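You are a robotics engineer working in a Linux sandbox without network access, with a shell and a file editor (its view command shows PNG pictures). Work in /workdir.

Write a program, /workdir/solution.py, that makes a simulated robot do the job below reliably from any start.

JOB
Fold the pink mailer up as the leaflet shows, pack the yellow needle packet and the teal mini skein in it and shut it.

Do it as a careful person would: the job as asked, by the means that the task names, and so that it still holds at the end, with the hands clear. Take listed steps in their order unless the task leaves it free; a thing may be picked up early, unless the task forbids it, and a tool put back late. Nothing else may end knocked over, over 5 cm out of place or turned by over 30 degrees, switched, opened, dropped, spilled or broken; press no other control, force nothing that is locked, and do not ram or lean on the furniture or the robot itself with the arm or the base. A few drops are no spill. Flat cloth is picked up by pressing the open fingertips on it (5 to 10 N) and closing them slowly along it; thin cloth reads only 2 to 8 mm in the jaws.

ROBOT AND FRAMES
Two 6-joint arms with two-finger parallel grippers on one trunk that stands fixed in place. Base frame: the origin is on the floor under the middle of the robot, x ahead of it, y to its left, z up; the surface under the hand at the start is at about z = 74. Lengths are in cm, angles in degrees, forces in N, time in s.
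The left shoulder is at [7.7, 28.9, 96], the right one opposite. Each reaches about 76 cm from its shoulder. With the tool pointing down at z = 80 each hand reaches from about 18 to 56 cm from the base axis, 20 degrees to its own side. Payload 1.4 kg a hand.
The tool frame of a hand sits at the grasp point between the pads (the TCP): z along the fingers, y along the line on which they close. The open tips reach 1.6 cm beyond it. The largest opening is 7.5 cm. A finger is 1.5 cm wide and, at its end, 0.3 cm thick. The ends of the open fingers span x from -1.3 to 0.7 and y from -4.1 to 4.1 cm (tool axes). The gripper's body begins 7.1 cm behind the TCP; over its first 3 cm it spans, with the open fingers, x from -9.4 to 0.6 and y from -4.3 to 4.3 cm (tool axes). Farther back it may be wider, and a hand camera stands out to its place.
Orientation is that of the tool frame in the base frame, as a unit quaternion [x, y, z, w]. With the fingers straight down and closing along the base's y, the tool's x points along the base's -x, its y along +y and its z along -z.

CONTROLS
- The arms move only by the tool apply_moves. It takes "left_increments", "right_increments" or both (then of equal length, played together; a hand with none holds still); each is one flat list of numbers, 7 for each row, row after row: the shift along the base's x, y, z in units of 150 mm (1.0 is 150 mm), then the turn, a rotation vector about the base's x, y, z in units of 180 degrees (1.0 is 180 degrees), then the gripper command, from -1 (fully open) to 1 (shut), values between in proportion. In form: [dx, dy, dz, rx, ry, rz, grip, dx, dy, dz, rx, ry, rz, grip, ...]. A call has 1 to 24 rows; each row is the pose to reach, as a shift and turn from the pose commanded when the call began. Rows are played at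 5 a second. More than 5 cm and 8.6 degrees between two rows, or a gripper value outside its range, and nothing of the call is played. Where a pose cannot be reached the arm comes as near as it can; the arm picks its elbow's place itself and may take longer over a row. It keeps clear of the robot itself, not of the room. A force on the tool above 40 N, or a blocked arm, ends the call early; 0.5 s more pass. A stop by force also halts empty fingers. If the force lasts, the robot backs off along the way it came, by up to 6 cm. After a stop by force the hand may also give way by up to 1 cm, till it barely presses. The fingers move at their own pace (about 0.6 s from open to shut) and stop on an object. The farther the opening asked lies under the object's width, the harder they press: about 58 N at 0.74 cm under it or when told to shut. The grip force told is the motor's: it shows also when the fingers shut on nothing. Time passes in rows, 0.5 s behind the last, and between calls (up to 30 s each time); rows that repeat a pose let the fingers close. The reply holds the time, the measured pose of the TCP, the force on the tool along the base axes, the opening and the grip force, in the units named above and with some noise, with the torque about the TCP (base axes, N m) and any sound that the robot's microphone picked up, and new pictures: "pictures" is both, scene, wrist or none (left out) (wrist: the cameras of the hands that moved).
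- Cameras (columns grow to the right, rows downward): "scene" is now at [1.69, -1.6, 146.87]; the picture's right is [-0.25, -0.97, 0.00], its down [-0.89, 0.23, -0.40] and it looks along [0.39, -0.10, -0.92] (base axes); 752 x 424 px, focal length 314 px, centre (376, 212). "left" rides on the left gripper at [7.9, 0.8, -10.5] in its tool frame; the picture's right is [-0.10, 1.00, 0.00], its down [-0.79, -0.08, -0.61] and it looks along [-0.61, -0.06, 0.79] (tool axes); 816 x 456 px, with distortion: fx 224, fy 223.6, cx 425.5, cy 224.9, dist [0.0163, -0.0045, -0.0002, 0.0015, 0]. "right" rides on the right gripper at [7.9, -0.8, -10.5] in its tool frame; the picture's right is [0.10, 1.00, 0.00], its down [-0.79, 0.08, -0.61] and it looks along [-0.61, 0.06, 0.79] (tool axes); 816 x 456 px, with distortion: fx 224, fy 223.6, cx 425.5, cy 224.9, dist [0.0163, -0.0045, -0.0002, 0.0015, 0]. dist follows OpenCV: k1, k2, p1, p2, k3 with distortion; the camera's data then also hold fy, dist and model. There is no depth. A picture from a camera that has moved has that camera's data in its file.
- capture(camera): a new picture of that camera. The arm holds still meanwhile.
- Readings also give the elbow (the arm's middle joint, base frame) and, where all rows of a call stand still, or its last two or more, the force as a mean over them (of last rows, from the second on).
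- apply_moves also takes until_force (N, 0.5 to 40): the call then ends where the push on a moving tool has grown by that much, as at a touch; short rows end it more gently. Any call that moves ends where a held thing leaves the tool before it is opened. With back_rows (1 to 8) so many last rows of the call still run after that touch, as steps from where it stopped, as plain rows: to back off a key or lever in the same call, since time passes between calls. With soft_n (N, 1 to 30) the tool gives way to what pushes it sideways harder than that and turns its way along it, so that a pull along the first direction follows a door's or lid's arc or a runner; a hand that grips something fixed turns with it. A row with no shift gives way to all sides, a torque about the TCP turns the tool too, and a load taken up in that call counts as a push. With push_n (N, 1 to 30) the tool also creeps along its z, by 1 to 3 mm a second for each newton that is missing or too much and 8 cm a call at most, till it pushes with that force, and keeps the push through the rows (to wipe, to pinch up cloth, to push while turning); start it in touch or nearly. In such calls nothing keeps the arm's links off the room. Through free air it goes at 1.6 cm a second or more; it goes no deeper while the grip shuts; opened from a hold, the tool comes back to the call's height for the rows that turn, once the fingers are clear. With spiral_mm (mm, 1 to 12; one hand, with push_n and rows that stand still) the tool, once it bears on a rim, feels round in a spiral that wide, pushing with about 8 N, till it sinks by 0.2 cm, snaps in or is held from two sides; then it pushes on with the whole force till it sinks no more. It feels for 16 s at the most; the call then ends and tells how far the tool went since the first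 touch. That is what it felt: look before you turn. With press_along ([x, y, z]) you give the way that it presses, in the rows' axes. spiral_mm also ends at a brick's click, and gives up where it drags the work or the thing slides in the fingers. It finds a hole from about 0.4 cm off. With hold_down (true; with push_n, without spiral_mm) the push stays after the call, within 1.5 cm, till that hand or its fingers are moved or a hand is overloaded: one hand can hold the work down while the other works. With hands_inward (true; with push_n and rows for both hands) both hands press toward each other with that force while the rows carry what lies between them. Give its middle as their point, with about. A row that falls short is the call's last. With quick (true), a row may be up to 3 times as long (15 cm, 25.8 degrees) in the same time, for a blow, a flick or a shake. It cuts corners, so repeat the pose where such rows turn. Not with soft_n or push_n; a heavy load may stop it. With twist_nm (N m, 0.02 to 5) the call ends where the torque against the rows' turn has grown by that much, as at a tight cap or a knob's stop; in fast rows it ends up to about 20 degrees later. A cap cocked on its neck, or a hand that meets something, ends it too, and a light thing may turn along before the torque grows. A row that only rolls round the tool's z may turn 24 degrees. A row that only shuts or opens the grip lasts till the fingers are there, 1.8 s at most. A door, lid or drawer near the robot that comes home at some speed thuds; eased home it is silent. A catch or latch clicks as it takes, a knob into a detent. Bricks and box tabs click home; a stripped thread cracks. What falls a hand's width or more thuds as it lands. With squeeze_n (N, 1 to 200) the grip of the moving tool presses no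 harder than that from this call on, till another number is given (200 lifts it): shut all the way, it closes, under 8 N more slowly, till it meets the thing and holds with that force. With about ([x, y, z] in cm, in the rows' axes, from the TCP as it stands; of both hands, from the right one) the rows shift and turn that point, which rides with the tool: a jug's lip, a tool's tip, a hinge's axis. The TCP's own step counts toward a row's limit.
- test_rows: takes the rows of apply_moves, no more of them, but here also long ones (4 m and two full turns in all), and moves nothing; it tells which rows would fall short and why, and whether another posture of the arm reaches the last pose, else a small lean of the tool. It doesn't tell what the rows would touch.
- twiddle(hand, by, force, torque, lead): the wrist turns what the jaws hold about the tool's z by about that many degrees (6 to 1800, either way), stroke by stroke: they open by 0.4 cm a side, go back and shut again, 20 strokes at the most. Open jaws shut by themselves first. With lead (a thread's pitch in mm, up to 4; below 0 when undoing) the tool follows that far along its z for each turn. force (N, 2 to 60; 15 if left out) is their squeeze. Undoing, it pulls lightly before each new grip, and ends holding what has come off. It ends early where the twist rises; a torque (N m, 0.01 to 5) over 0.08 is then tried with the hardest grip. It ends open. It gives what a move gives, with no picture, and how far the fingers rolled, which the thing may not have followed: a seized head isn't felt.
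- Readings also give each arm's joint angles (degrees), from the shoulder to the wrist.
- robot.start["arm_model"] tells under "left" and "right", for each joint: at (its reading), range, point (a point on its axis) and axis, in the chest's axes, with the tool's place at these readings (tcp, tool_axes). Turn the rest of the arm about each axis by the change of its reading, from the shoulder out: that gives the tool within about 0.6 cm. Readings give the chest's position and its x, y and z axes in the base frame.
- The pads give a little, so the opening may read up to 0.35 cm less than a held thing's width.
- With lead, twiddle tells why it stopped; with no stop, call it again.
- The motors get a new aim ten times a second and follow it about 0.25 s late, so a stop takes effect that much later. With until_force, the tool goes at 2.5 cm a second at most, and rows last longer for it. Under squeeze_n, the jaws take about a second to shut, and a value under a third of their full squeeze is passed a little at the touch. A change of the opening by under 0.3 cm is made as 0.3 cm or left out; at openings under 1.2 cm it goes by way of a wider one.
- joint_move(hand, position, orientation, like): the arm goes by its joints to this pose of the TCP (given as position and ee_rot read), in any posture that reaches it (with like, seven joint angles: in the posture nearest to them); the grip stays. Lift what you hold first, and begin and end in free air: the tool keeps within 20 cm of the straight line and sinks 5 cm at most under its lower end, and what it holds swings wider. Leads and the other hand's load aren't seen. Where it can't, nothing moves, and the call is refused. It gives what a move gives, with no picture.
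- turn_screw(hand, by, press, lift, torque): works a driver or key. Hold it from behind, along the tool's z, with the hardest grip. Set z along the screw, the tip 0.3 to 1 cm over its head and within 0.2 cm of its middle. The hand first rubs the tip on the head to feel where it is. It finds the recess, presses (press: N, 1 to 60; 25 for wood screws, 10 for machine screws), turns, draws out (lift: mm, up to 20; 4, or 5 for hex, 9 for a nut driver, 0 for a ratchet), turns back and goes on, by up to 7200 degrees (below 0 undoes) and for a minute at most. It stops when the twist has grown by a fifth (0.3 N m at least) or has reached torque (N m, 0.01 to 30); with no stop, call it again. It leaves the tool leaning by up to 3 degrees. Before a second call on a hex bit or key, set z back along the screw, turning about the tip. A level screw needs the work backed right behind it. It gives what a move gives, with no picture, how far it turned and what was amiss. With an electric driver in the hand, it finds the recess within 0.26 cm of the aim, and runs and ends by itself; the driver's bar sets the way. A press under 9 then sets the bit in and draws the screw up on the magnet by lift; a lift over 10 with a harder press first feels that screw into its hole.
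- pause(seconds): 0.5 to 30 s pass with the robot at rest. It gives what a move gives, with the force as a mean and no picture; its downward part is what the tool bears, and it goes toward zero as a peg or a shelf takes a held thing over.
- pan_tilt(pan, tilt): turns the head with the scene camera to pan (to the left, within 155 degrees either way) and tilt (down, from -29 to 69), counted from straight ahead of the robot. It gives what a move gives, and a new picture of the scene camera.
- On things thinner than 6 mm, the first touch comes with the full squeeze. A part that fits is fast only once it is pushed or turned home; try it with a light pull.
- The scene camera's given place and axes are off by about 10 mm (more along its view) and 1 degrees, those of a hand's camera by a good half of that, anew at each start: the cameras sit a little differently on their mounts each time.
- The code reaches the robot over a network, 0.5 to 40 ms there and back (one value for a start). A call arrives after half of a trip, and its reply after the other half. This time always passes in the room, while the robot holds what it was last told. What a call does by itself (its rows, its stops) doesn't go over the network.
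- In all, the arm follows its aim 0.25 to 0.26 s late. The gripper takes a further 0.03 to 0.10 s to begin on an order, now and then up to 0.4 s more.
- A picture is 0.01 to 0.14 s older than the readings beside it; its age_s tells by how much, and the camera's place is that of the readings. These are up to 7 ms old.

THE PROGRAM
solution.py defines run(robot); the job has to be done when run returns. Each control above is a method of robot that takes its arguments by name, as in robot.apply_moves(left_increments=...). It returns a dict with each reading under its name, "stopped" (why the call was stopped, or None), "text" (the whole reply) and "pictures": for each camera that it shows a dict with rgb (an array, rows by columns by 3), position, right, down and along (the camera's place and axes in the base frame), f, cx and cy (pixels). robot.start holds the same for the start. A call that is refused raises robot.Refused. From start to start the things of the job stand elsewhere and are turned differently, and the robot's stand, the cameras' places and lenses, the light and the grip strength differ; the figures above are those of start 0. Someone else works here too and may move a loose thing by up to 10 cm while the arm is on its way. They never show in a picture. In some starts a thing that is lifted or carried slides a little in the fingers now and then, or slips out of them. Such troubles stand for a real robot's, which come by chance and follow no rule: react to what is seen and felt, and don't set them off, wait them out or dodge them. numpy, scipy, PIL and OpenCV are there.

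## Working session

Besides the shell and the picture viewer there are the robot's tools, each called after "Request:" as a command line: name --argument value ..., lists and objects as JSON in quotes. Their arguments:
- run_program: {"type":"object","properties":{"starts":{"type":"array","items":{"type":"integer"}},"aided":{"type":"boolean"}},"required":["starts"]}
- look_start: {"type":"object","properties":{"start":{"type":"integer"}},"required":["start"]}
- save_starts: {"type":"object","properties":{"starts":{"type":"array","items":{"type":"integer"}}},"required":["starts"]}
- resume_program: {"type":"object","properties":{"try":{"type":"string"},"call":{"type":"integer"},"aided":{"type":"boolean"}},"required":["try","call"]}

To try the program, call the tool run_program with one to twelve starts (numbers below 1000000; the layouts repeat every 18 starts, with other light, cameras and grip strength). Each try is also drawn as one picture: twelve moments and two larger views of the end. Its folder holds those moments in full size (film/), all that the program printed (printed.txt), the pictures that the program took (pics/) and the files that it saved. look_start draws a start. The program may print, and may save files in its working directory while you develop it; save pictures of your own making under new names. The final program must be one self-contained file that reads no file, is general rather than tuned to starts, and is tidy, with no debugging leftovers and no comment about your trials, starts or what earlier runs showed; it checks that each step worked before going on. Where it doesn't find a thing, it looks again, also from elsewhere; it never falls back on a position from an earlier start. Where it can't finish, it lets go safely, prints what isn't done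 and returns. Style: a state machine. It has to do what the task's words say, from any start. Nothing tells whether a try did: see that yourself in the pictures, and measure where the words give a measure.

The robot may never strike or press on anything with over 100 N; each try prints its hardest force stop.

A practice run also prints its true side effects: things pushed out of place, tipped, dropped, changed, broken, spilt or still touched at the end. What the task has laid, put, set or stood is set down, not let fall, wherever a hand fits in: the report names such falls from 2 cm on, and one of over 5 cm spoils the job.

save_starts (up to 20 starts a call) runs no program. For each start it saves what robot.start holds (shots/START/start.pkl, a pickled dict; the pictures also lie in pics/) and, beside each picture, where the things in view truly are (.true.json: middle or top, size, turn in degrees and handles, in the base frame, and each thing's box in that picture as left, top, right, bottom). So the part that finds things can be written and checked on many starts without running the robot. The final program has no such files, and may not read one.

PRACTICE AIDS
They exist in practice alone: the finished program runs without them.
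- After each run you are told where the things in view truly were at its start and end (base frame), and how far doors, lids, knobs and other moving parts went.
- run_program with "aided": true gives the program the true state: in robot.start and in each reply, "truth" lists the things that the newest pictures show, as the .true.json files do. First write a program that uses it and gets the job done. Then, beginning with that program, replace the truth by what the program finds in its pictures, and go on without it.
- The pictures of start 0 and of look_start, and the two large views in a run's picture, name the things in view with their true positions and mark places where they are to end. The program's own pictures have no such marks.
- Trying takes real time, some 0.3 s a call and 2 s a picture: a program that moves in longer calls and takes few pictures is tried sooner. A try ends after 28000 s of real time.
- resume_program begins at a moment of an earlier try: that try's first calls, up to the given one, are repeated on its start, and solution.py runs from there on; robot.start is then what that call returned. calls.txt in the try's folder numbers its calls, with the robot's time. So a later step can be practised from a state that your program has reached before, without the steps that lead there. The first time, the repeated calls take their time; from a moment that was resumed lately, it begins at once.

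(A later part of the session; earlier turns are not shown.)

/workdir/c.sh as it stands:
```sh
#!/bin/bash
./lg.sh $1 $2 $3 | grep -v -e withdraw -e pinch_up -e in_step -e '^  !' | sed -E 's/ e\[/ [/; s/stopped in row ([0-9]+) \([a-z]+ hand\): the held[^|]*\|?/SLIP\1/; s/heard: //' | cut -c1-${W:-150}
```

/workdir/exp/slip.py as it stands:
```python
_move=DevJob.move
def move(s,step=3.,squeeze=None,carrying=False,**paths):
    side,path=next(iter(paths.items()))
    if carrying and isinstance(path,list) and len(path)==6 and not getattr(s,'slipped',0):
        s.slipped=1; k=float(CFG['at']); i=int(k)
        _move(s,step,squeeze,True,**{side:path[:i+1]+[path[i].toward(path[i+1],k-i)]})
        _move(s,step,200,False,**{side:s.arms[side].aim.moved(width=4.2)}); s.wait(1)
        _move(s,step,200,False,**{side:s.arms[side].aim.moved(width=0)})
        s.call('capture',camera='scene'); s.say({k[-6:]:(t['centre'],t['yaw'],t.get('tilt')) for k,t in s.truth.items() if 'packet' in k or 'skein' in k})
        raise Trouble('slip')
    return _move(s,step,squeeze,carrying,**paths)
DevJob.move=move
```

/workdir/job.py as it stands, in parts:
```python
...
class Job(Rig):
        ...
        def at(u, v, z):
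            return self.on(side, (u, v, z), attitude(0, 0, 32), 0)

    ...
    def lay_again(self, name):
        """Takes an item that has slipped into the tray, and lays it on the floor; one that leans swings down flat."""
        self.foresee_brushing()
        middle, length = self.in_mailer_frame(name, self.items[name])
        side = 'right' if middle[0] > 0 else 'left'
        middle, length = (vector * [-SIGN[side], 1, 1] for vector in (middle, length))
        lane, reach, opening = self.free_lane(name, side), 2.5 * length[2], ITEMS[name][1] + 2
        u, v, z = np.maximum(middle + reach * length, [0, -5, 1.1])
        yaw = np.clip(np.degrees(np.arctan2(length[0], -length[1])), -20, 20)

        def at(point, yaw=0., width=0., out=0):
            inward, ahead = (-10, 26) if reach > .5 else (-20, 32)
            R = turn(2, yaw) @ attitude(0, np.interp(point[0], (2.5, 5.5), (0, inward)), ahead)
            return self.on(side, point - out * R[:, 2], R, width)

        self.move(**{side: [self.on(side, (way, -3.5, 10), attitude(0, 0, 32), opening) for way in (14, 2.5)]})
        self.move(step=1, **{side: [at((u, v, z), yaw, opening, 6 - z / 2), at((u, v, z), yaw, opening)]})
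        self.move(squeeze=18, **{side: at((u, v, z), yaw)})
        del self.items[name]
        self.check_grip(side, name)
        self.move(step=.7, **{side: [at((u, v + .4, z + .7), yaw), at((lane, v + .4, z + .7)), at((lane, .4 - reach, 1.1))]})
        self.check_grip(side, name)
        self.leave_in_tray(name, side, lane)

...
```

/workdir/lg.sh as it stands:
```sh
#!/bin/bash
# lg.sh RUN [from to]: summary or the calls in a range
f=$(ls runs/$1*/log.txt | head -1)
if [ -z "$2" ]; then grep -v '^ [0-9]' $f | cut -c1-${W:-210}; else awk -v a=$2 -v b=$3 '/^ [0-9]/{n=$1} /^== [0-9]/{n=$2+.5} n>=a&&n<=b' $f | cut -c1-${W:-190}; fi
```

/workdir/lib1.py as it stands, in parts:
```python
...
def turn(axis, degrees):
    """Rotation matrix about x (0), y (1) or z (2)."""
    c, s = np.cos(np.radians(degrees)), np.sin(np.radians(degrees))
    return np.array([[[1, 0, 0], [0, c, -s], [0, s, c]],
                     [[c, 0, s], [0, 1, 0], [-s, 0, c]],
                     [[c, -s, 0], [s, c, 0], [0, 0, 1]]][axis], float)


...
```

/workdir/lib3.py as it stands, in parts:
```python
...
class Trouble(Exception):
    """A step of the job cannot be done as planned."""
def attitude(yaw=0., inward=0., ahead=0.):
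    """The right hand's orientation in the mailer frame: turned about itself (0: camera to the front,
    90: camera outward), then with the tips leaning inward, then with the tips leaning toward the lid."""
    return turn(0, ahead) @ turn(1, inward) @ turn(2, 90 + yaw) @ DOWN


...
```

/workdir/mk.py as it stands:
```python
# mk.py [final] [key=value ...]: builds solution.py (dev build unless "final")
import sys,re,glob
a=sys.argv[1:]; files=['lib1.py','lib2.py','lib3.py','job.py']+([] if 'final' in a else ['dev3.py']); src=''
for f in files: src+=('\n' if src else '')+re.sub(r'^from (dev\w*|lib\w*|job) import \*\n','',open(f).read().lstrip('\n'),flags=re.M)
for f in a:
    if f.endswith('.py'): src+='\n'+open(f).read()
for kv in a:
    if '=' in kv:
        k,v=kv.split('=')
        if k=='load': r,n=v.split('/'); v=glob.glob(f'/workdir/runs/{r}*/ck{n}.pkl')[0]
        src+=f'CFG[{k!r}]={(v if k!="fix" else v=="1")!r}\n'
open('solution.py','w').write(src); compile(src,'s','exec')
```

```bash
cd /workdir; python3 - <<'P'
s=open('job.py').read()
def sub(a,b):
    global s
    assert s.count(a)==1,a; s=s.replace(a,b)
sub("u, v, z = np.maximum(middle + reach * length, [0, -5, 1.1])","u, v, z = np.clip(middle + reach * length, [0, -4.5, 1.1], [7.5 - opening / 2, 3, 7])")
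sub('''        self.move(squeeze=18, **{side: at((u, v, z), yaw)})
''','''        if self.reading[side + '_force'][2] > 12:
            raise Trouble(f'the fingers do not get round the {name}')
        self.move(squeeze=18, **{side: at((u, v, z), yaw)})
''')
sub("self.move(step=.7, **{side: [at((u, v + .4, z + .7), yaw), at((lane, v + .4, z + .7)), at((lane, .4 - reach, 1.1))]})",
"self.move(step=.7, **{side: [at((u, v + .4, z + 1), yaw), at((lane, v + .4, z + 1)),\n                                     at((lane, .4 - reach, 1.2))]})")
open('job.py','w').write(s)
P
python3 mk.py exp/slip.py fix=0 at=2.75 until=shut load=101_start49/450
```

```text
(no output)
```

Request:
resume_program --try "101_start49" --call 450 --aided true

```text
start 49: the program ran to its end; ended at 1049 s after 71 calls; force stops 0; side effects: yellow needle packet was let fall 4 cm into its place; picture: runs/105_start49/film.png
truly, at the start (base frame, cm): pink mailer middle [46.7, 12.5, 74.1], turned -131.0 degrees; yellow needle packet middle [47.0, -12.0, 74.8], turned -40.0 degrees; pink mailer inside top [47.0, 12.2, 74.3], turned -131.0 degrees; teal mini skein middle [52.3, 33.0, 75.7], turned -1.0 degrees; pink mailer left front ear middle [47.5, 27.1, 74.1], turned to -0.0 degrees (shut 90.0, open 0.0)
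truly, at the end (base frame, cm): pink mailer middle [36.5, -1.8, 74.1], turned -82.0 degrees; yellow needle packet middle [34.4, -8.0, 78.2], turned 8.0 degrees; pink mailer inside top [36.9, -1.8, 74.3], turned -82.0 degrees; teal mini skein middle [36.2, 1.4, 76.0], turned 8.0 degrees; pink mailer left lid wing middle [40.0, 6.8, 86.6], turned to 92.9 degrees (shut 90.0, open 0.0); pink mailer left wall top middle [35.2, 7.1, 80.4], turned to 90.7 degrees (shut 90.0, open 0.0); pink mailer right wall top middle [37.7, -10.8, 80.5], turned to 89.5 degrees (shut 90.0, open 0.0); pink mailer right lid wing middle [42.3, -9.1, 86.6], turned to 94.0 degrees (shut 90.0, open 0.0); pink mailer left outer wall middle [35.2, 7.4, 77.3], turned to 89.6 degrees (shut 90.0, open 0.0); pink mailer right outer wall middle [37.8, -11.1, 77.3], turned to 89.6 degrees (shut 90.0, open 0.0); pink mailer left inner wall middle [35.3, 6.7, 77.3], turned to 88.7 degrees (shut 90.0, open 0.0); pink mailer right inner wall middle [37.7, -10.4, 77.4], turned to 89.9 degrees (shut 90.0, open 0.0); pink mailer right back ear middle [41.0, -10.3, 77.2], turned to 89.5 degrees (shut 90.0, open 0.0); pink mailer front wall middle [30.7, -2.7, 77.3], turned to 91.1 degrees (shut 90.0, open 0.0); pink mailer tuck flap middle [42.3, -1.0, 93.5], turned to 61.7 degrees (shut 90.0, open 0.0); pink mailer lid middle [43.4, -0.9, 86.1], turned to -10.1 degrees (shut 90.0, open 0.0)
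truly, parts that move: pink mailer left front ear turns from 90 (shut) to 0 (open) degrees: -0 at the start, -0 to -0 on the way, -0 at the end; pink mailer right wall top turns from 90 (shut) to 0 (open) degrees: 89.7 at the start, 89.5 to 89.7 on the way, 89.5 at the end; pink mailer left wall top turns from 90 (shut) to 0 (open) degrees: 90.8 at the start, 90.7 to 90.8 on the way, 90.7 at the end; pink mailer right lid wing turns from 90 (shut) to 0 (open) degrees: 94.1 at the start, 94 to 94.1 on the way, 94 at the end; pink mailer left lid wing turns from 90 (shut) to 0 (open) degrees: 92.9 at the start, 92.9 to 92.9 on the way, 92.9 at the end; pink mailer right outer wall turns from 90 (shut) to 0 (open) degrees: 89.6 at the start, 89.6 to 89.6 on the way, 89.6 at the end; pink mailer left outer wall turns from 90 (shut) to 0 (open) degrees: 89.6 at the start, 89.6 to 89.6 on the way, 89.6 at the end; pink mailer right inner wall turns from 90 (shut) to 0 (open) degrees: 89.6 at the start, 89.6 to 89.9 on the way, 89.9 at the end
pack packet was cut short: slip
lay_again packet was cut short: the fingers do not get round the packet
lay_again packet was cut short: the fingers do not get round the packet
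lay_again packet was cut short: the fingers do not get round the packet
lay_again packet was cut short: the fingers do not get round the packet
lay_again packet was cut short: the fingers do not get round the packet
Gave up at the step lay_again packet - not done: packing the packet, shutting the lid
```

```bash
cd /workdir; ./c.sh 105_start49 470 560; python3 mk.py exp/slip.py fix=0 at=2.3 until=shut load=101_start49/450
```

```text
== 471 lay_again packet [ 35.9   0.7 -90. ] front=90 back=89 lid=-11 flap=62 RW=94 LW=93 t=979
 472 lay_again:15 R[1.9 -3.6 10.1] [-0.6 -0.1 0.1] f[0 0 1] w4.4 
 473 lay_again:16 R[5.4 -5. 6.2] [0.1 -0.6 0.6] f[-4 -8 26] w4.4 front=91 
lay_again packet was cut short: the fingers do not get round the packet
 474 back_off:5 L[-21. -5.7 21.4] [-0. 0.2 -0. ] f[0 0 0] w7.5 [35.9 0.7 -89. ] 
 475 back_off:5 R[4.2 -6.8 13.7] [-0.2 0.2 0.1] f[0 1 0] w5.9 [36.1 0.2 -88. ] 
 BAD review err[ 0.1 -0.7 -0.6] RW=98/94 LW=98/93 packet[ 0.2 -0.9 -9. ] p54/54
== 481 lay_again packet [ 36.1   0.2 -88. ] front=91 back=89 lid=-10 flap=62 RW=94 LW=93 t=993
 482 lay_again:15 R[2.3 -3.5 9.8] [-0.2 -0. -0.2] f[2 -1 0] w4.4 
 483 lay_again:16 R[5.4 -4.9 6.1] [0.1 -0.8 0.6] f[-4 -7 24] w4.4 
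lay_again packet was cut short: the fingers do not get round the packet
 484 back_off:5 L[-21.2 -5.3 21.4] [0. 0.3 -0.1] f[0 0 -1] w7.5 
 485 back_off:5 R[4.1 -6.7 13.6] [-0.1 0.1 0.1] f[-1 0 0] w5.9 [36.3 -0.3 -87. ] 
 review err[ 0.2 -0.7 0.4] RW=97/94 packet[ 0.1 -0.8 -7. ] p54/53
== 491 lay_again packet [ 36.3  -0.3 -87. ] front=91 back=89 lid=-10 flap=62 RW=94 LW=93 t=1006
 492 lay_again:15 R[2.2 -3.5 10.2] [-0.3 -0. 0.2] f[2 -1 0] w4.4 
 493 lay_again:16 R[5.5 -5. 6.1] [0.2 -0.8 0.5] f[-6 -8 27] w4.4 
lay_again packet was cut short: the fingers do not get round the packet
 494 back_off:5 L[-21.5 -4.6 21.3] [-0. 0.3 0. ] f[1 1 0] w7.5 [36.3 -0.3 -86. ] 
 495 back_off:5 R[4.3 -7. 13.6] [-0.1 -0. 0. ] f[0 -1 0] w6.0 [36.4 -0.8 -84. ] 
 review err[ 0.2 -0.8 -0. ] RW=97/94 packet[ 0. -1.1 -21. ] p54/53
== 501 lay_again packet [ 36.4  -0.8 -84. ] front=91 back=89 lid=-10 flap=62 RW=94 LW=93 t=1020
 502 lay_again:15 R[2.2 -3.4 10. ] [-0.3 0.1 0. ] f[1 -1 0] w4.4 
 503 lay_again:16 R[5.4 -4.8 6. ] [0.1 -0.6 0.5] f[-5 -4 18] w4.4 
lay_again packet was cut short: the fingers do not get round the packet
 504 back_off:5 L[-21.8 -3.5 21.6] [-0. 0.1 0.1] f[0 0 -1] w7.5 
 505 back_off:5 R[3.7 -6.5 13.5] [-0.2 0. 0. ] f[0 1 -1] w5.9 [36.5 -1.4 -83. ] 
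 review err[ 0.2 -0.8 -0.5] packet[ -0.2 -0.5 -21. ] p54/53
== 511 lay_again packet [ 36.5  -1.4 -83. ] front=91 back=90 lid=-10 flap=62 RW=94 LW=93 t=1035
 512 lay_again:15 R[2.2 -3.3 10.1] [-0.3 0.2 0.1] f[0 -1 1] w4.4 
 513 lay_again:16 R[5.2 -5. 6. ] [0.1 -0.7 0.4] f[-4 -4 17] w4.4 
lay_again packet was cut short: the fingers do not get round the packet
 514 back_off:5 L[-22. -3.2 21.4] [0. 0.3 0.1] f[0 0 0] w7.5 
 515 back_off:5 R[3.4 -6.6 13.5] [-0.3 0.1 0.1] f[0 0 -1] w5.9 [36.5 -1.8 -82. ] 
 review err[ 0.1 -0.8 0.1] flap=64/62 packet[ 0.1 -0.8 -5. ] p54/53
Gave up at the step lay_again packet - not done: packing the packet, shutting the lid
== end 521 [ 36.5  -1.8 -82. ] base=0 front=91 back=90 lid=-10 flap=62 RFE=90 RBE=90 RO=90 RT=90 RI=90 RW=94 LFE=90 LBE=90 LO=90 LT=91 LI=89 LW=93 t=1
```

Request:
resume_program --try "101_start49" --call 450 --aided true

```text
start 49: the program ran to its end; ended at 1069 s after 86 calls; force stops 0; side effects: none; picture: runs/106_start49/film.png
truly, at the start (base frame, cm): pink mailer middle [46.7, 12.5, 74.1], turned -131.0 degrees; yellow needle packet middle [47.0, -12.0, 74.8], turned -40.0 degrees; pink mailer inside top [47.0, 12.2, 74.3], turned -131.0 degrees; teal mini skein middle [52.3, 33.0, 75.7], turned -1.0 degrees; pink mailer left front ear middle [47.5, 27.1, 74.1], turned to -0.0 degrees (shut 90.0, open 0.0)
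truly, at the end (base frame, cm): pink mailer middle [36.6, 0.6, 74.1], turned -90.0 degrees; yellow needle packet middle [37.0, -2.7, 75.1], turned 1.0 degrees; pink mailer inside top [37.0, 0.6, 74.3], turned -90.0 degrees; teal mini skein middle [37.1, 3.7, 76.0], turned 4.0 degrees; pink mailer right wall top middle [36.5, -8.5, 80.5], turned to 89.6 degrees (shut 90.0, open 0.0); pink mailer left wall top middle [36.6, 9.6, 80.4], turned to 90.7 degrees (shut 90.0, open 0.0); pink mailer right lid wing middle [41.3, -7.5, 86.6], turned to 94.1 degrees (shut 90.0, open 0.0); pink mailer left lid wing middle [41.3, 8.6, 86.6], turned to 92.9 degrees (shut 90.0, open 0.0); pink mailer right outer wall middle [36.5, -8.8, 77.3], turned to 89.6 degrees (shut 90.0, open 0.0); pink mailer left outer wall middle [36.6, 9.9, 77.3], turned to 89.6 degrees (shut 90.0, open 0.0); pink mailer right inner wall middle [36.5, -8.1, 77.4], turned to 89.7 degrees (shut 90.0, open 0.0); pink mailer left inner wall middle [36.6, 9.2, 77.3], turned to 88.6 degrees (shut 90.0, open 0.0); pink mailer tuck flap middle [42.5, 0.6, 93.5], turned to 61.7 degrees (shut 90.0, open 0.0); pink mailer front wall middle [30.7, 0.6, 77.3], turned to 90.1 degrees (shut 90.0, open 0.0); pink mailer lid middle [43.6, 0.6, 86.1], turned to -10.0 degrees (shut 90.0, open 0.0); pink mailer back wall middle [42.5, 0.6, 77.3], turned to 89.4 degrees (shut 90.0, open 0.0)
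truly, parts that move: pink mailer left front ear turns from 90 (shut) to 0 (open) degrees: -0 at the start, -0 to -0 on the way, -0 at the end; pink mailer right wall top turns from 90 (shut) to 0 (open) degrees: 89.7 at the start, 89.6 to 89.7 on the way, 89.6 at the end; pink mailer left wall top turns from 90 (shut) to 0 (open) degrees: 90.8 at the start, 90.7 to 90.8 on the way, 90.7 at the end; pink mailer right lid wing turns from 90 (shut) to 0 (open) degrees: 94.1 at the start, 94.1 to 94.1 on the way, 94.1 at the end; pink mailer left lid wing turns from 90 (shut) to 0 (open) degrees: 92.9 at the start, 92.9 to 92.9 on the way, 92.9 at the end; pink mailer right outer wall turns from 90 (shut) to 0 (open) degrees: 89.6 at the start, 89.6 to 89.6 on the way, 89.6 at the end; pink mailer left outer wall turns from 90 (shut) to 0 (open) degrees: 89.6 at the start, 89.6 to 89.6 on the way, 89.6 at the end; pink mailer right inner wall turns from 90 (shut) to 0 (open) degrees: 89.6 at the start, 89.6 to 89.7 on the way, 89.7 at the end
pack packet was cut short: slip
```

```bash
cd /workdir; ./c.sh 106_start49 461 560
```

```text
 462 pack:14 R[10.8 -3.6 8.4] [-0.1 -0.1 -0.3] f[1 -1 0] w0.0 
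{'packet': ([32.9, -10.5, 74.8], 1.0, 0), ' skein': ([36.2, 3.8, 76.0], 1.0, 22)}
pack packet was cut short: slip
 464 back_off:5 L[-20.9 -5.7 21.9] [-0. 0.1 0.2] f[1 0 -1] w7.5 
 465 back_off:5 R[10.4 -6.2 15.8] [-0.3 0.1 0.1] f[1 0 -1] w1.5 
 review err[ 0.2 -0.8 0.3] LW=96/93 packet[ 0.2 -0.5 -1. ] p0/0
== 471 park packet [ 35.9   0.7 -90. ] front=90 back=89 lid=-11 flap=62 RW=94 LW=93 t=978
 472 hold_tray:5 L[-2.6 -5.9 9.9] [-0. 0. -0.1] f[0 0 1] w4.0 
 glance err[ 0.2 -0.7 0.2] 
 475 hold_tray:7 L[-3.1 -6.2 3. ] [-0.5 -0.3 -0.2] f[1 0 0] w4.0 
 476 hold_tray:8 L[-2.9 -6. 3. ] [-0.3 -0.1 -0.2] f[-1 -1 1] w0.2 
 477 hold_tray:11 L[-2.9 -6.1 3. ] [-0.3 -0.2 -0.2] f[1 1 0] w0.2 [36.2 7.7 -89. ] 
 478 hold_tray:13 L[-3.1 -6.4 2.9] [-0.5 -0.5 -0.3] f[0 2 4] w0.2 [36. 7.7 -90. ] 
 review err[ 0.2 -0.7 -0.3] packet[ 0.2 -0.5 -1. ] p0/0
== 486 park packet [ 36.    7.7 -90. ] front=90 back=89 lid=-10 flap=62 RW=94 LW=93 t=999
 487 take:6 R[17.8 -3.2 7. ] [-0.3 -0.2 -0. ] f[1 0 -1] w6.5 
 490 take:14 R[18.2 -3.2 0.7] [0.1 -0.4 -0.1] f[-1 -1 0] w6.5 
 491 take:15 R[17.9 -3.1 0.6] [-0.1 -0.3 -0.2] f[0 0 1] w2.3 
 492 take:18 R[17.7 -2.7 2.3] [-0.3 0.1 0. ] f[0 1 0] w2.3 
 493 set_down:1 R[45. 1. 2.2] [-0. -0.1 -0.1] f[-1 -1 0] w2.3 
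 494 set_down:2 R[44.9 0.8 0.7] [-0.2 -0.3 -0.1] f[0 1 1] w2.3 
 495 set_down:3 R[44.9 0.9 0.6] [-0.1 -0.1 -0.2] f[0 -2 0] w6.5 
 496 set_down:4 R[45. 1.5 8.1] [-0. 0.5 0.1] f[1 0 0] w6.5 
 review err[ 0.1 -0.7 -0.2] packet[ 0.1 -0.6 8. ] p0/0
== 502 shift 36.5 [ 36.    7.7 -90. ] front=90 back=89 lid=-10 flap=62 RW=94 LW=93 t=1020
 503 hold_tray:5 L[-2.5 -5.7 10. ] [0.1 0.2 0. ] f[0 0 0] w3.9 
 glance err[ 0.2 -0.6 -0.5] 
 506 hold_tray:7 L[-2.9 -6.3 3.1] [-0.3 -0.4 -0.1] f[1 0 2] w3.9 
 507 hold_tray:8 L[-2.8 -6.1 3. ] [-0.2 -0.2 -0.2] f[0 1 2] w0.2 [35.8 7.6 -91. ] 
 508 hold_tray:11 L[-2.6 -5.9 3.2] [-0. -0. -0.] f[0 -1 0] w0.2 [36.3 0.5 -90. ] 
 509 hold_tray:13 L[-2.7 -6. 3. ] [-0.1 -0.1 -0.2] f[-1 0 6] w0.2 
 review err[ 0.2 -0.7 -0.4] packet[ 0.1 -0.5 0. ] p0/0
== 517 pack packet [ 36.5   0.5 -90. ] front=90 back=89 lid=-10 flap=62 RW=94 LW=93 t=1041
 518 take:6 R[37.2 -0.1 6.8] [-0.1 -0.7 -0.2] f[0 0 0] w6.5 
 521 take:14 R[37.8 -0.1 0.6] [-0.1 -0.5 -0.2] f[0 0 0] w6.5 
 522 take:15 R[37.8 0.1 0.5] [-0.1 -0.3 -0.3] f[0 -1 1] w2.3 
 523 take:18 R[38. 1. 2.5] [0. 0.5 0.2] f[0 0 0] w2.3 
 glance err[ 0.1 -0.7 -0.3] 
 526 pack:14 R[2.4 -0.4 8.2] [-0.1 -0.8 1.2] f[1 -1 1] w2.3 
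 527 pack:14 R[2.5 0.4 7. ] [0. -0. -0.] f[0 -1 0] w2.3 
 528 pack:16 R[2.8 0.1 1.2] [0.3 -0.3 0.1] f[3 -5 14] w2.3 
 529 leave_in_tray:2 R[2.5 0.3 1. ] [0. -0.1 -0.1] f[0 0 1] w3.7 
 530 leave_in_tray:4 R[14.1 -3.6 11.9] [0.1 -0.1 -0.1] f[-1 0 0] w3.7 
 review err[ 0.1 -0.8 -0.3] flap=64/62 LW=98/93
== end 536 [ 36.6   0.6 -90. ] base=0 front=90 back=89 lid=-10 flap=62 RFE=90 RBE=90 RO=90 RT=90 RI=90 RW=94 LFE=90 LBE=90 LO=90 LT=91 LI=89 LW=93 t=1
```

```bash
cd /workdir; python3 - <<'P'
s=open('job.py').read()
def sub(a,b):
    global s
    assert s.count(a)==1,a; s=s.replace(a,b)
sub('''            inward, ahead = (-10, 26) if reach > .5 else (-20, 32)
            R = turn(2, yaw) @ attitude(0, np.interp(point[0], (2.5, 5.5), (0, inward)), ahead)
''','''            R = turn(2, yaw) @ attitude(0, np.interp(point[0], (2.5, 5), (0, -20)), 24 if reach > .5 else 32)
''')
sub("[7.5 - opening / 2, 3, 7])","[7.7 - opening / 2, 3, 7])")
sub("yaw = np.clip(np.degrees(np.arctan2(length[0], -length[1])), -20, 20)","yaw = np.clip(np.degrees(np.arctan2(length[0], -length[1])), -20, 20) * (reach < .5)")
open('job.py','w').write(s)
P
python3 mk.py exp/slip.py fix=0 at=2.75 until=shut load=101_start49/450
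```

```text
(no output)
```

Request:
resume_program --try "101_start49" --call 450 --aided true

```text
start 49: the program ran to its end; ended at 998 s after 33 calls; force stops 0; side effects: none; picture: runs/107_start49/film.png
truly, at the start (base frame, cm): pink mailer middle [46.7, 12.5, 74.1], turned -131.0 degrees; yellow needle packet middle [47.0, -12.0, 74.8], turned -40.0 degrees; pink mailer inside top [47.0, 12.2, 74.3], turned -131.0 degrees; teal mini skein middle [52.3, 33.0, 75.7], turned -1.0 degrees; pink mailer left front ear middle [47.5, 27.1, 74.1], turned to -0.0 degrees (shut 90.0, open 0.0)
truly, at the end (base frame, cm): pink mailer middle [37.5, 0.9, 74.1], turned -90.0 degrees; yellow needle packet middle [36.9, -1.6, 75.1], turned 0.0 degrees; pink mailer inside top [37.9, 0.9, 74.3], turned -90.0 degrees; teal mini skein middle [37.7, 4.0, 76.0], turned 1.0 degrees; pink mailer left wall top middle [37.4, 9.9, 80.5], turned to 90.2 degrees (shut 90.0, open 0.0); pink mailer right wall top middle [37.6, -8.1, 80.5], turned to 88.8 degrees (shut 90.0, open 0.0); pink mailer left lid wing middle [42.0, 9.0, 86.6], turned to 92.9 degrees (shut 90.0, open 0.0); pink mailer right lid wing middle [42.1, -7.1, 86.6], turned to 93.8 degrees (shut 90.0, open 0.0); pink mailer left outer wall middle [37.4, 10.3, 77.3], turned to 89.6 degrees (shut 90.0, open 0.0); pink mailer right outer wall middle [37.6, -8.4, 77.3], turned to 89.6 degrees (shut 90.0, open 0.0); pink mailer left inner wall middle [37.4, 9.5, 77.3], turned to 89.1 degrees (shut 90.0, open 0.0); pink mailer right inner wall middle [37.6, -7.7, 77.4], turned to 90.5 degrees (shut 90.0, open 0.0); pink mailer front wall middle [31.6, 0.9, 77.3], turned to 89.0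 degrees (shut 90.0, open 0.0); pink mailer tuck flap middle [43.0, 1.0, 93.5], turned to 61.6 degrees (shut 90.0, open 0.0); pink mailer lid middle [44.3, 1.0, 86.1], turned to -9.0 degrees (shut 90.0, open 0.0); pink mailer back wall middle [43.4, 1.0, 77.3], turned to 89.9 degrees (shut 90.0, open 0.0)
truly, parts that move: pink mailer left front ear turns from 90 (shut) to 0 (open) degrees: -0 at the start, -0 to -0 on the way, -0 at the end; pink mailer right wall top turns from 90 (shut) to 0 (open) degrees: 89.7 at the start, 88.8 to 89.7 on the way, 88.8 at the end; pink mailer left wall top turns from 90 (shut) to 0 (open) degrees: 90.8 at the start, 90.2 to 90.8 on the way, 90.2 at the end; pink mailer right lid wing turns from 90 (shut) to 0 (open) degrees: 94.1 at the start, 93.8 to 94.1 on the way, 93.8 at the end; pink mailer left lid wing turns from 90 (shut) to 0 (open) degrees: 92.9 at the start, 92.9 to 92.9 on the way, 92.9 at the end; pink mailer right outer wall turns from 90 (shut) to 0 (open) degrees: 89.6 at the start, 89.6 to 89.6 on the way, 89.6 at the end; pink mailer left outer wall turns from 90 (shut) to 0 (open) degrees: 89.6 at the start, 89.6 to 89.6 on the way, 89.6 at the end; pink mailer right inner wall turns from 90 (shut) to 0 (open) degrees: 89.6 at the start, 89.6 to 90.5 on the way, 90.5 at the end
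pack packet was cut short: slip
```

```bash
cd /workdir; ./c.sh 107_start49 470 560; python3 mk.py exp/slip.py fix=0 at=4.3 until=shut load=101_start49/450
```

```text
== 471 lay_again packet [ 35.9   0.7 -90. ] front=90 back=89 lid=-11 flap=62 RW=94 LW=93 t=978
 472 lay_again:14 R[2. -3.5 10.1] [-0.5 0. 0.1] f[0 -1 1] w4.4 
 473 lay_again:15 R[5.6 -4. 5.3] [0.1 -0.1 -0. ] f[0 -1 1] w4.4 
 474 lay_again:18 R[5.5 -3.8 5.1] [-0. 0.1 -0.2] f[-3 1 2] w2.3 [36. 0.4 -89. ] 
 475 lay_again:21 R[2. -0.9 1.6] [-0.5 0.7 0.4] f[1 0 7] w2.3 [38. 0.9 -89. ] front=88 lid=-9 
 476 leave_in_tray:2 R[2. -1. 1.4] [-0.5 0.5 0.2] f[1 0 1] w3.7 [37.7 0.9 -90. ] 
 477 leave_in_tray:4 R[14.2 -3.7 12. ] [0.2 -0.2 0. ] f[-1 0 0] w3.7 
 BAD review err[ 0.1 -0.7 0.5] lid=-12/-9 flap=67/62
== end 483 [ 37.5   0.9 -90. ] base=0 front=89 back=90 lid=-9 flap=62 RFE=90 RBE=90 RO=90 RT=89 RI=90 RW=94 LFE=90 LBE=90 LO=90 LT=90 LI=89 LW=93 t=99
```

Request:
resume_program --try "101_start49" --call 450 --aided true

```text
start 49: the program ran to its end; ended at 997 s after 34 calls; force stops 0; side effects: yellow needle packet was let fall 5 cm into its place; picture: runs/108_start49/film.png
truly, at the start (base frame, cm): pink mailer middle [46.7, 12.5, 74.1], turned -131.0 degrees; yellow needle packet middle [47.0, -12.0, 74.8], turned -40.0 degrees; pink mailer inside top [47.0, 12.2, 74.3], turned -131.0 degrees; teal mini skein middle [52.3, 33.0, 75.7], turned -1.0 degrees; pink mailer left front ear middle [47.5, 27.1, 74.1], turned to -0.0 degrees (shut 90.0, open 0.0)
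truly, at the end (base frame, cm): pink mailer middle [35.9, 0.7, 74.1], turned -90.0 degrees; yellow needle packet middle [36.1, -2.1, 75.1], turned 2.0 degrees; pink mailer inside top [36.3, 0.7, 74.3], turned -90.0 degrees; teal mini skein middle [36.2, 3.8, 76.0], turned 1.0 degrees; pink mailer left wall top middle [35.9, 9.7, 80.4], turned to 90.8 degrees (shut 90.0, open 0.0); pink mailer right wall top middle [36.0, -8.4, 80.5], turned to 89.7 degrees (shut 90.0, open 0.0); pink mailer left lid wing middle [40.7, 8.8, 86.6], turned to 92.9 degrees (shut 90.0, open 0.0); pink mailer right lid wing middle [40.8, -7.3, 86.6], turned to 94.1 degrees (shut 90.0, open 0.0); pink mailer left outer wall middle [35.9, 10.0, 77.3], turned to 89.6 degrees (shut 90.0, open 0.0); pink mailer right outer wall middle [36.0, -8.7, 77.3], turned to 89.6 degrees (shut 90.0, open 0.0); pink mailer left inner wall middle [35.9, 9.3, 77.3], turned to 88.6 degrees (shut 90.0, open 0.0); pink mailer right inner wall middle [36.0, -8.0, 77.4], turned to 89.6 degrees (shut 90.0, open 0.0); pink mailer tuck flap middle [42.0, 0.7, 93.5], turned to 61.8 degrees (shut 90.0, open 0.0); pink mailer front wall middle [30.0, 0.6, 77.3], turned to 90.2 degrees (shut 90.0, open 0.0); pink mailer lid middle [43.1, 0.7, 86.1], turned to -10.8 degrees (shut 90.0, open 0.0); pink mailer back wall middle [41.9, 0.7, 77.3], turned to 89.3 degrees (shut 90.0, open 0.0)
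truly, parts that move: pink mailer left front ear turns from 90 (shut) to 0 (open) degrees: -0 at the start, -0 to -0 on the way, -0 at the end; pink mailer right wall top turns from 90 (shut) to 0 (open) degrees: 89.7 at the start, 89.7 to 89.7 on the way, 89.7 at the end; pink mailer left wall top turns from 90 (shut) to 0 (open) degrees: 90.8 at the start, 90.8 to 90.8 on the way, 90.8 at the end; pink mailer right lid wing turns from 90 (shut) to 0 (open) degrees: 94.1 at the start, 94.1 to 94.1 on the way, 94.1 at the end; pink mailer left lid wing turns from 90 (shut) to 0 (open) degrees: 92.9 at the start, 92.9 to 92.9 on the way, 92.9 at the end; pink mailer right outer wall turns from 90 (shut) to 0 (open) degrees: 89.6 at the start, 89.6 to 89.6 on the way, 89.6 at the end; pink mailer left outer wall turns from 90 (shut) to 0 (open) degrees: 89.6 at the start, 89.6 to 89.6 on the way, 89.6 at the end; pink mailer right inner wall turns from 90 (shut) to 0 (open) degrees: 89.6 at the start, 89.6 to 89.6 on the way, 89.6 at the end
pack packet was cut short: slip
```

```bash
cd /workdir; ./c.sh 108_start49 461 560
```

```text
 461 pack:14 R[2.5 -0.2 7.8] [-0. 0.1 -0. ] f[1 -1 0] w4.2 
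 463 pack:14 R[2.4 -0.2 7.8] [-0.1 0.1 -0. ] f[0 -1 0] w0.0 
{'packet': ([35.7, -2.1, 75.1], 2.0, 0), ' skein': ([36.2, 3.8, 76.0], 1.0, 22)}
pack packet was cut short: slip
 465 back_off:5 L[-21.1 -5.7 21.8] [-0.2 0.1 0.1] f[-1 0 0] w7.5 
 466 back_off:5 R[2.3 -2.6 15.1] [-0.2 0.2 0.1] f[0 1 -1] w1.5 
 BAD review err[ 0.2 -0.8 0.3] LW=100/93 packet[ 0.1 -0.8 -2. ] p0/0
== 472 lay_again packet [ 35.9   0.7 -90. ] front=90 back=89 lid=-11 flap=62 RW=94 LW=93 t=980
 473 lay_again:14 R[2.3 -3.5 10.1] [-0.2 0. 0.1] f[1 -1 0] w4.4 
 474 lay_again:15 R[2.9 -0.3 1.1] [0.1 -0. 0. ] f[2 -2 0] w4.4 
 475 lay_again:18 R[2.6 -0. 1.2] [-0.2 0.3 0.1] f[0 -1 2] w2.3 
 476 lay_again:21 R[2.5 0.3 1.2] [-0. -0.1 0. ] f[1 -2 0] w2.3 
 477 leave_in_tray:2 R[2.3 0.4 1.2] [-0.2 0. -0. ] f[1 -2 1] w3.7 
 478 leave_in_tray:4 R[14. -3.5 11.9] [0. 0. -0.1] f[0 0 0] w3.7 
 review err[ 0.2 -0.8 0.3] LW=96/93
== end 484 [ 35.9   0.7 -90. ] base=0 front=90 back=89 lid=-11 flap=62 RFE=90 RBE=90 RO=90 RT=90 RI=90 RW=94 LFE=90 LBE=90 LO=90 LT=91 LI=89 LW=93 t=9
```

```bash
cd /workdir; python3 - <<'P'
s=open('job.py').read()
def sub(a,b):
    global s
    assert s.count(a)==1,a; s=s.replace(a,b)
sub('''        self.move(step=.7, **{side: [at((u, v + .4, z + 1), yaw), at((lane, v + .4, z + 1)),
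                                     at((lane, .4 - reach, 1.2))]})
''','''        v, z = min(v + .4, 0), max(z + 1.2, 4.5)
        self.move(step=.7, **{side: [at((u, v, z), yaw), at((lane, v, z)), at((lane, .4 - reach, 1.2))]})
''')
open('job.py','w').write(s)
P
python3 mk.py exp/slip.py fix=0 at=3.5 load=101_start49/450
```

```text
(no output)
```

Request:
resume_program --try "101_start49" --call 450 --aided true

```text
start 49: the program ran to its end; ended at 1044 s after 51 calls; force stops 0; side effects: yellow needle packet was let fall 4 cm into its place; picture: runs/109_start49/film.png
truly, at the start (base frame, cm): pink mailer middle [46.7, 12.5, 74.1], turned -131.0 degrees; yellow needle packet middle [47.0, -12.0, 74.8], turned -40.0 degrees; pink mailer inside top [47.0, 12.2, 74.3], turned -131.0 degrees; teal mini skein middle [52.3, 33.0, 75.7], turned -1.0 degrees; pink mailer left front ear middle [47.5, 27.1, 74.1], turned to -0.0 degrees (shut 90.0, open 0.0)
truly, at the end (base frame, cm): pink mailer right wall top middle [34.5, -8.2, 80.5], turned to 89.5 degrees (shut 90.0, open 0.0); pink mailer left wall top middle [35.2, 9.9, 80.4], turned to 90.7 degrees (shut 90.0, open 0.0); pink mailer right outer wall middle [34.4, -8.5, 77.3], turned to 89.6 degrees (shut 90.0, open 0.0); pink mailer left outer wall middle [35.2, 10.2, 77.3], turned to 89.6 degrees (shut 90.0, open 0.0); pink mailer right inner wall middle [34.5, -7.8, 77.4], turned to 89.8 degrees (shut 90.0, open 0.0); pink mailer right lid wing middle [34.6, -7.2, 77.9], turned to 94.0 degrees (shut 90.0, open 0.0); pink mailer left inner wall middle [35.2, 9.5, 77.3], turned to 88.7 degrees (shut 90.0, open 0.0); pink mailer left lid wing middle [35.2, 8.9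, 77.9], turned to 92.9 degrees (shut 90.0, open 0.0); pink mailer lid middle [34.9, 0.8, 80.2], turned to 91.2 degrees (shut 90.0, open 0.0); pink mailer front wall middle [28.9, 1.1, 77.3], turned to 89.3 degrees (shut 90.0, open 0.0); pink mailer tuck flap middle [29.2, 1.1, 77.2], turned to 88.4 degrees (shut 90.0, open 0.0); pink mailer back wall middle [40.7, 0.6, 77.3], turned to 91.1 degrees (shut 90.0, open 0.0)
truly, parts that move: pink mailer left front ear turns from 90 (shut) to 0 (open) degrees: -0 at the start, -0 to -0 on the way, -0 at the end; pink mailer right wall top turns from 90 (shut) to 0 (open) degrees: 89.7 at the start, 89.5 to 89.7 on the way, 89.5 at the end; pink mailer left wall top turns from 90 (shut) to 0 (open) degrees: 90.8 at the start, 90.7 to 90.8 on the way, 90.7 at the end; pink mailer right lid wing turns from 90 (shut) to 0 (open) degrees: 94.1 at the start, 94 to 94.1 on the way, 94 at the end; pink mailer left lid wing turns from 90 (shut) to 0 (open) degrees: 92.9 at the start, 92.9 to 92.9 on the way, 92.9 at the end; pink mailer right outer wall turns from 90 (shut) to 0 (open) degrees: 89.6 at the start, 89.6 to 89.6 on the way, 89.6 at the end; pink mailer left outer wall turns from 90 (shut) to 0 (open) degrees: 89.6 at the start, 89.6 to 89.6 on the way, 89.6 at the end; pink mailer right inner wall turns from 90 (shut) to 0 (open) degrees: 89.6 at the start, 89.6 to 89.8 on the way, 89.8 at the end
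pack packet was cut short: slip
Done: the mailer is folded, packed and shut.
```

```bash
cd /workdir; ./c.sh 109_start49 461 560
```

```text
 462 pack:14 R[2.1 -1.8 8.4] [-0.4 0.2 -0. ] f[2 -2 0] w0.0 
{'packet': ([34.6, -1.9, 75.1], 0.0, 0), ' skein': ([36.2, 3.8, 76.0], 1.0, 22)}
pack packet was cut short: slip
 464 back_off:5 L[-20.8 -5.5 21.9] [0. 0.3 0.2] f[1 0 -2] w7.5 
 465 back_off:5 R[1.9 -4.5 15.7] [-0.3 -0.1 0. ] f[1 0 -1] w1.5 
 BAD review err[ 0.2 -0.8 0.2] LW=99/93 packet[-0.1 -0.7 4. ] p0/0
== 471 lay_again packet [ 35.9   0.7 -90. ] front=90 back=89 lid=-11 flap=62 RW=94 LW=93 t=979
 472 lay_again:14 R[2.4 -3.4 9.9] [-0.1 0.1 -0.1] f[1 0 0] w4.4 
 473 lay_again:15 R[2.5 -1.7 1. ] [0.1 -0.1 -0.1] f[2 -1 1] w4.4 [35.7 0.9 -91. ] lid=-10 
 474 lay_again:18 R[2.3 -1.4 1. ] [-0.2 0.2 -0.1] f[0 0 4] w2.3 
 475 lay_again:22 R[2.5 0.4 1.2] [0. -0. -0.] f[1 -2 1] w2.3 
 476 leave_in_tray:2 R[2.4 0.5 1.1] [-0.1 0.1 -0.1] f[1 -1 2] w3.7 
 477 leave_in_tray:4 R[14. -3.7 11.9] [0. -0.2 -0.1] f[-1 1 0] w3.7 
 review err[ 0.1 -0.8 -0.2] flap=65/62
== 483 shut [ 35.8   1.  -91. ] front=90 back=89 lid=-10 flap=62 RW=94 LW=93 t=998
 484 shut:13 R[0. 5. 22.9] [0. 0.3 -0. ] f[1 -1 0] w6.9 
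 glance err[ 0.3 -0.8 -0.1] flap=64/62
 487 shut:15 R[0.1 2.3 17.8] [0.1 -0. 0. ] f[1 -1 2] w6.9 back=90 lid=1 flap=98 
 488 shut:16 R[-0. -2.5 12.8] [-0. 1.7 6.6] f[-1 1 5] w5.0 [35.4 1. -91. ] lid=27 flap=122 
 489 shut:16 R[0.1 -4.5 5.9] [0.1 -0.3 -0.3] f[0 -1 4] w4.5 [35.2 1. -92. ] lid=71 flap=130 
 490 push_lid_home:1 R[0.1 -0.8 6.7] [0.1 0.3 -0.1] f[0 0 4] w7.5 lid=91 flap=89 
 491 bear_down:4 R[0.2 -0.8 6.5] [0.2 0.3 -0.1] f[4 -3 15] w7.5 
 492 bear_down:4 R[0.1 -0.8 6.6] [0.1 0.3 -0.2] f[3 -2 11] w7.5 
 493 bear_down:4 R[0.1 -0.8 6.6] [0.1 0.3 -0.3] f[1 -1 7] w7.5 
 494 push_lid_home:3 
 495 push_lid_home:4 R[-0.1 -1.1 11.7] [-0.1 0. 0.1] f[0 0 -1] w7.5 
 review err[ 0.2 -0.7 -0.3] lid=87/91
Done: the mailer is folded, packed and shut.
== end 501 [ 34.8   0.8 -92. ] base=0 front=89 back=91 lid=91 flap=88 RFE=90 RBE=90 RO=90 RT=90 RI=90 RW=94 LFE=90 LBE=90 LO=90 LT=91 LI=89 LW=93 t=10
```

```bash
cd /workdir; python3 mk.py fix=0
```

```text
(no output)
```

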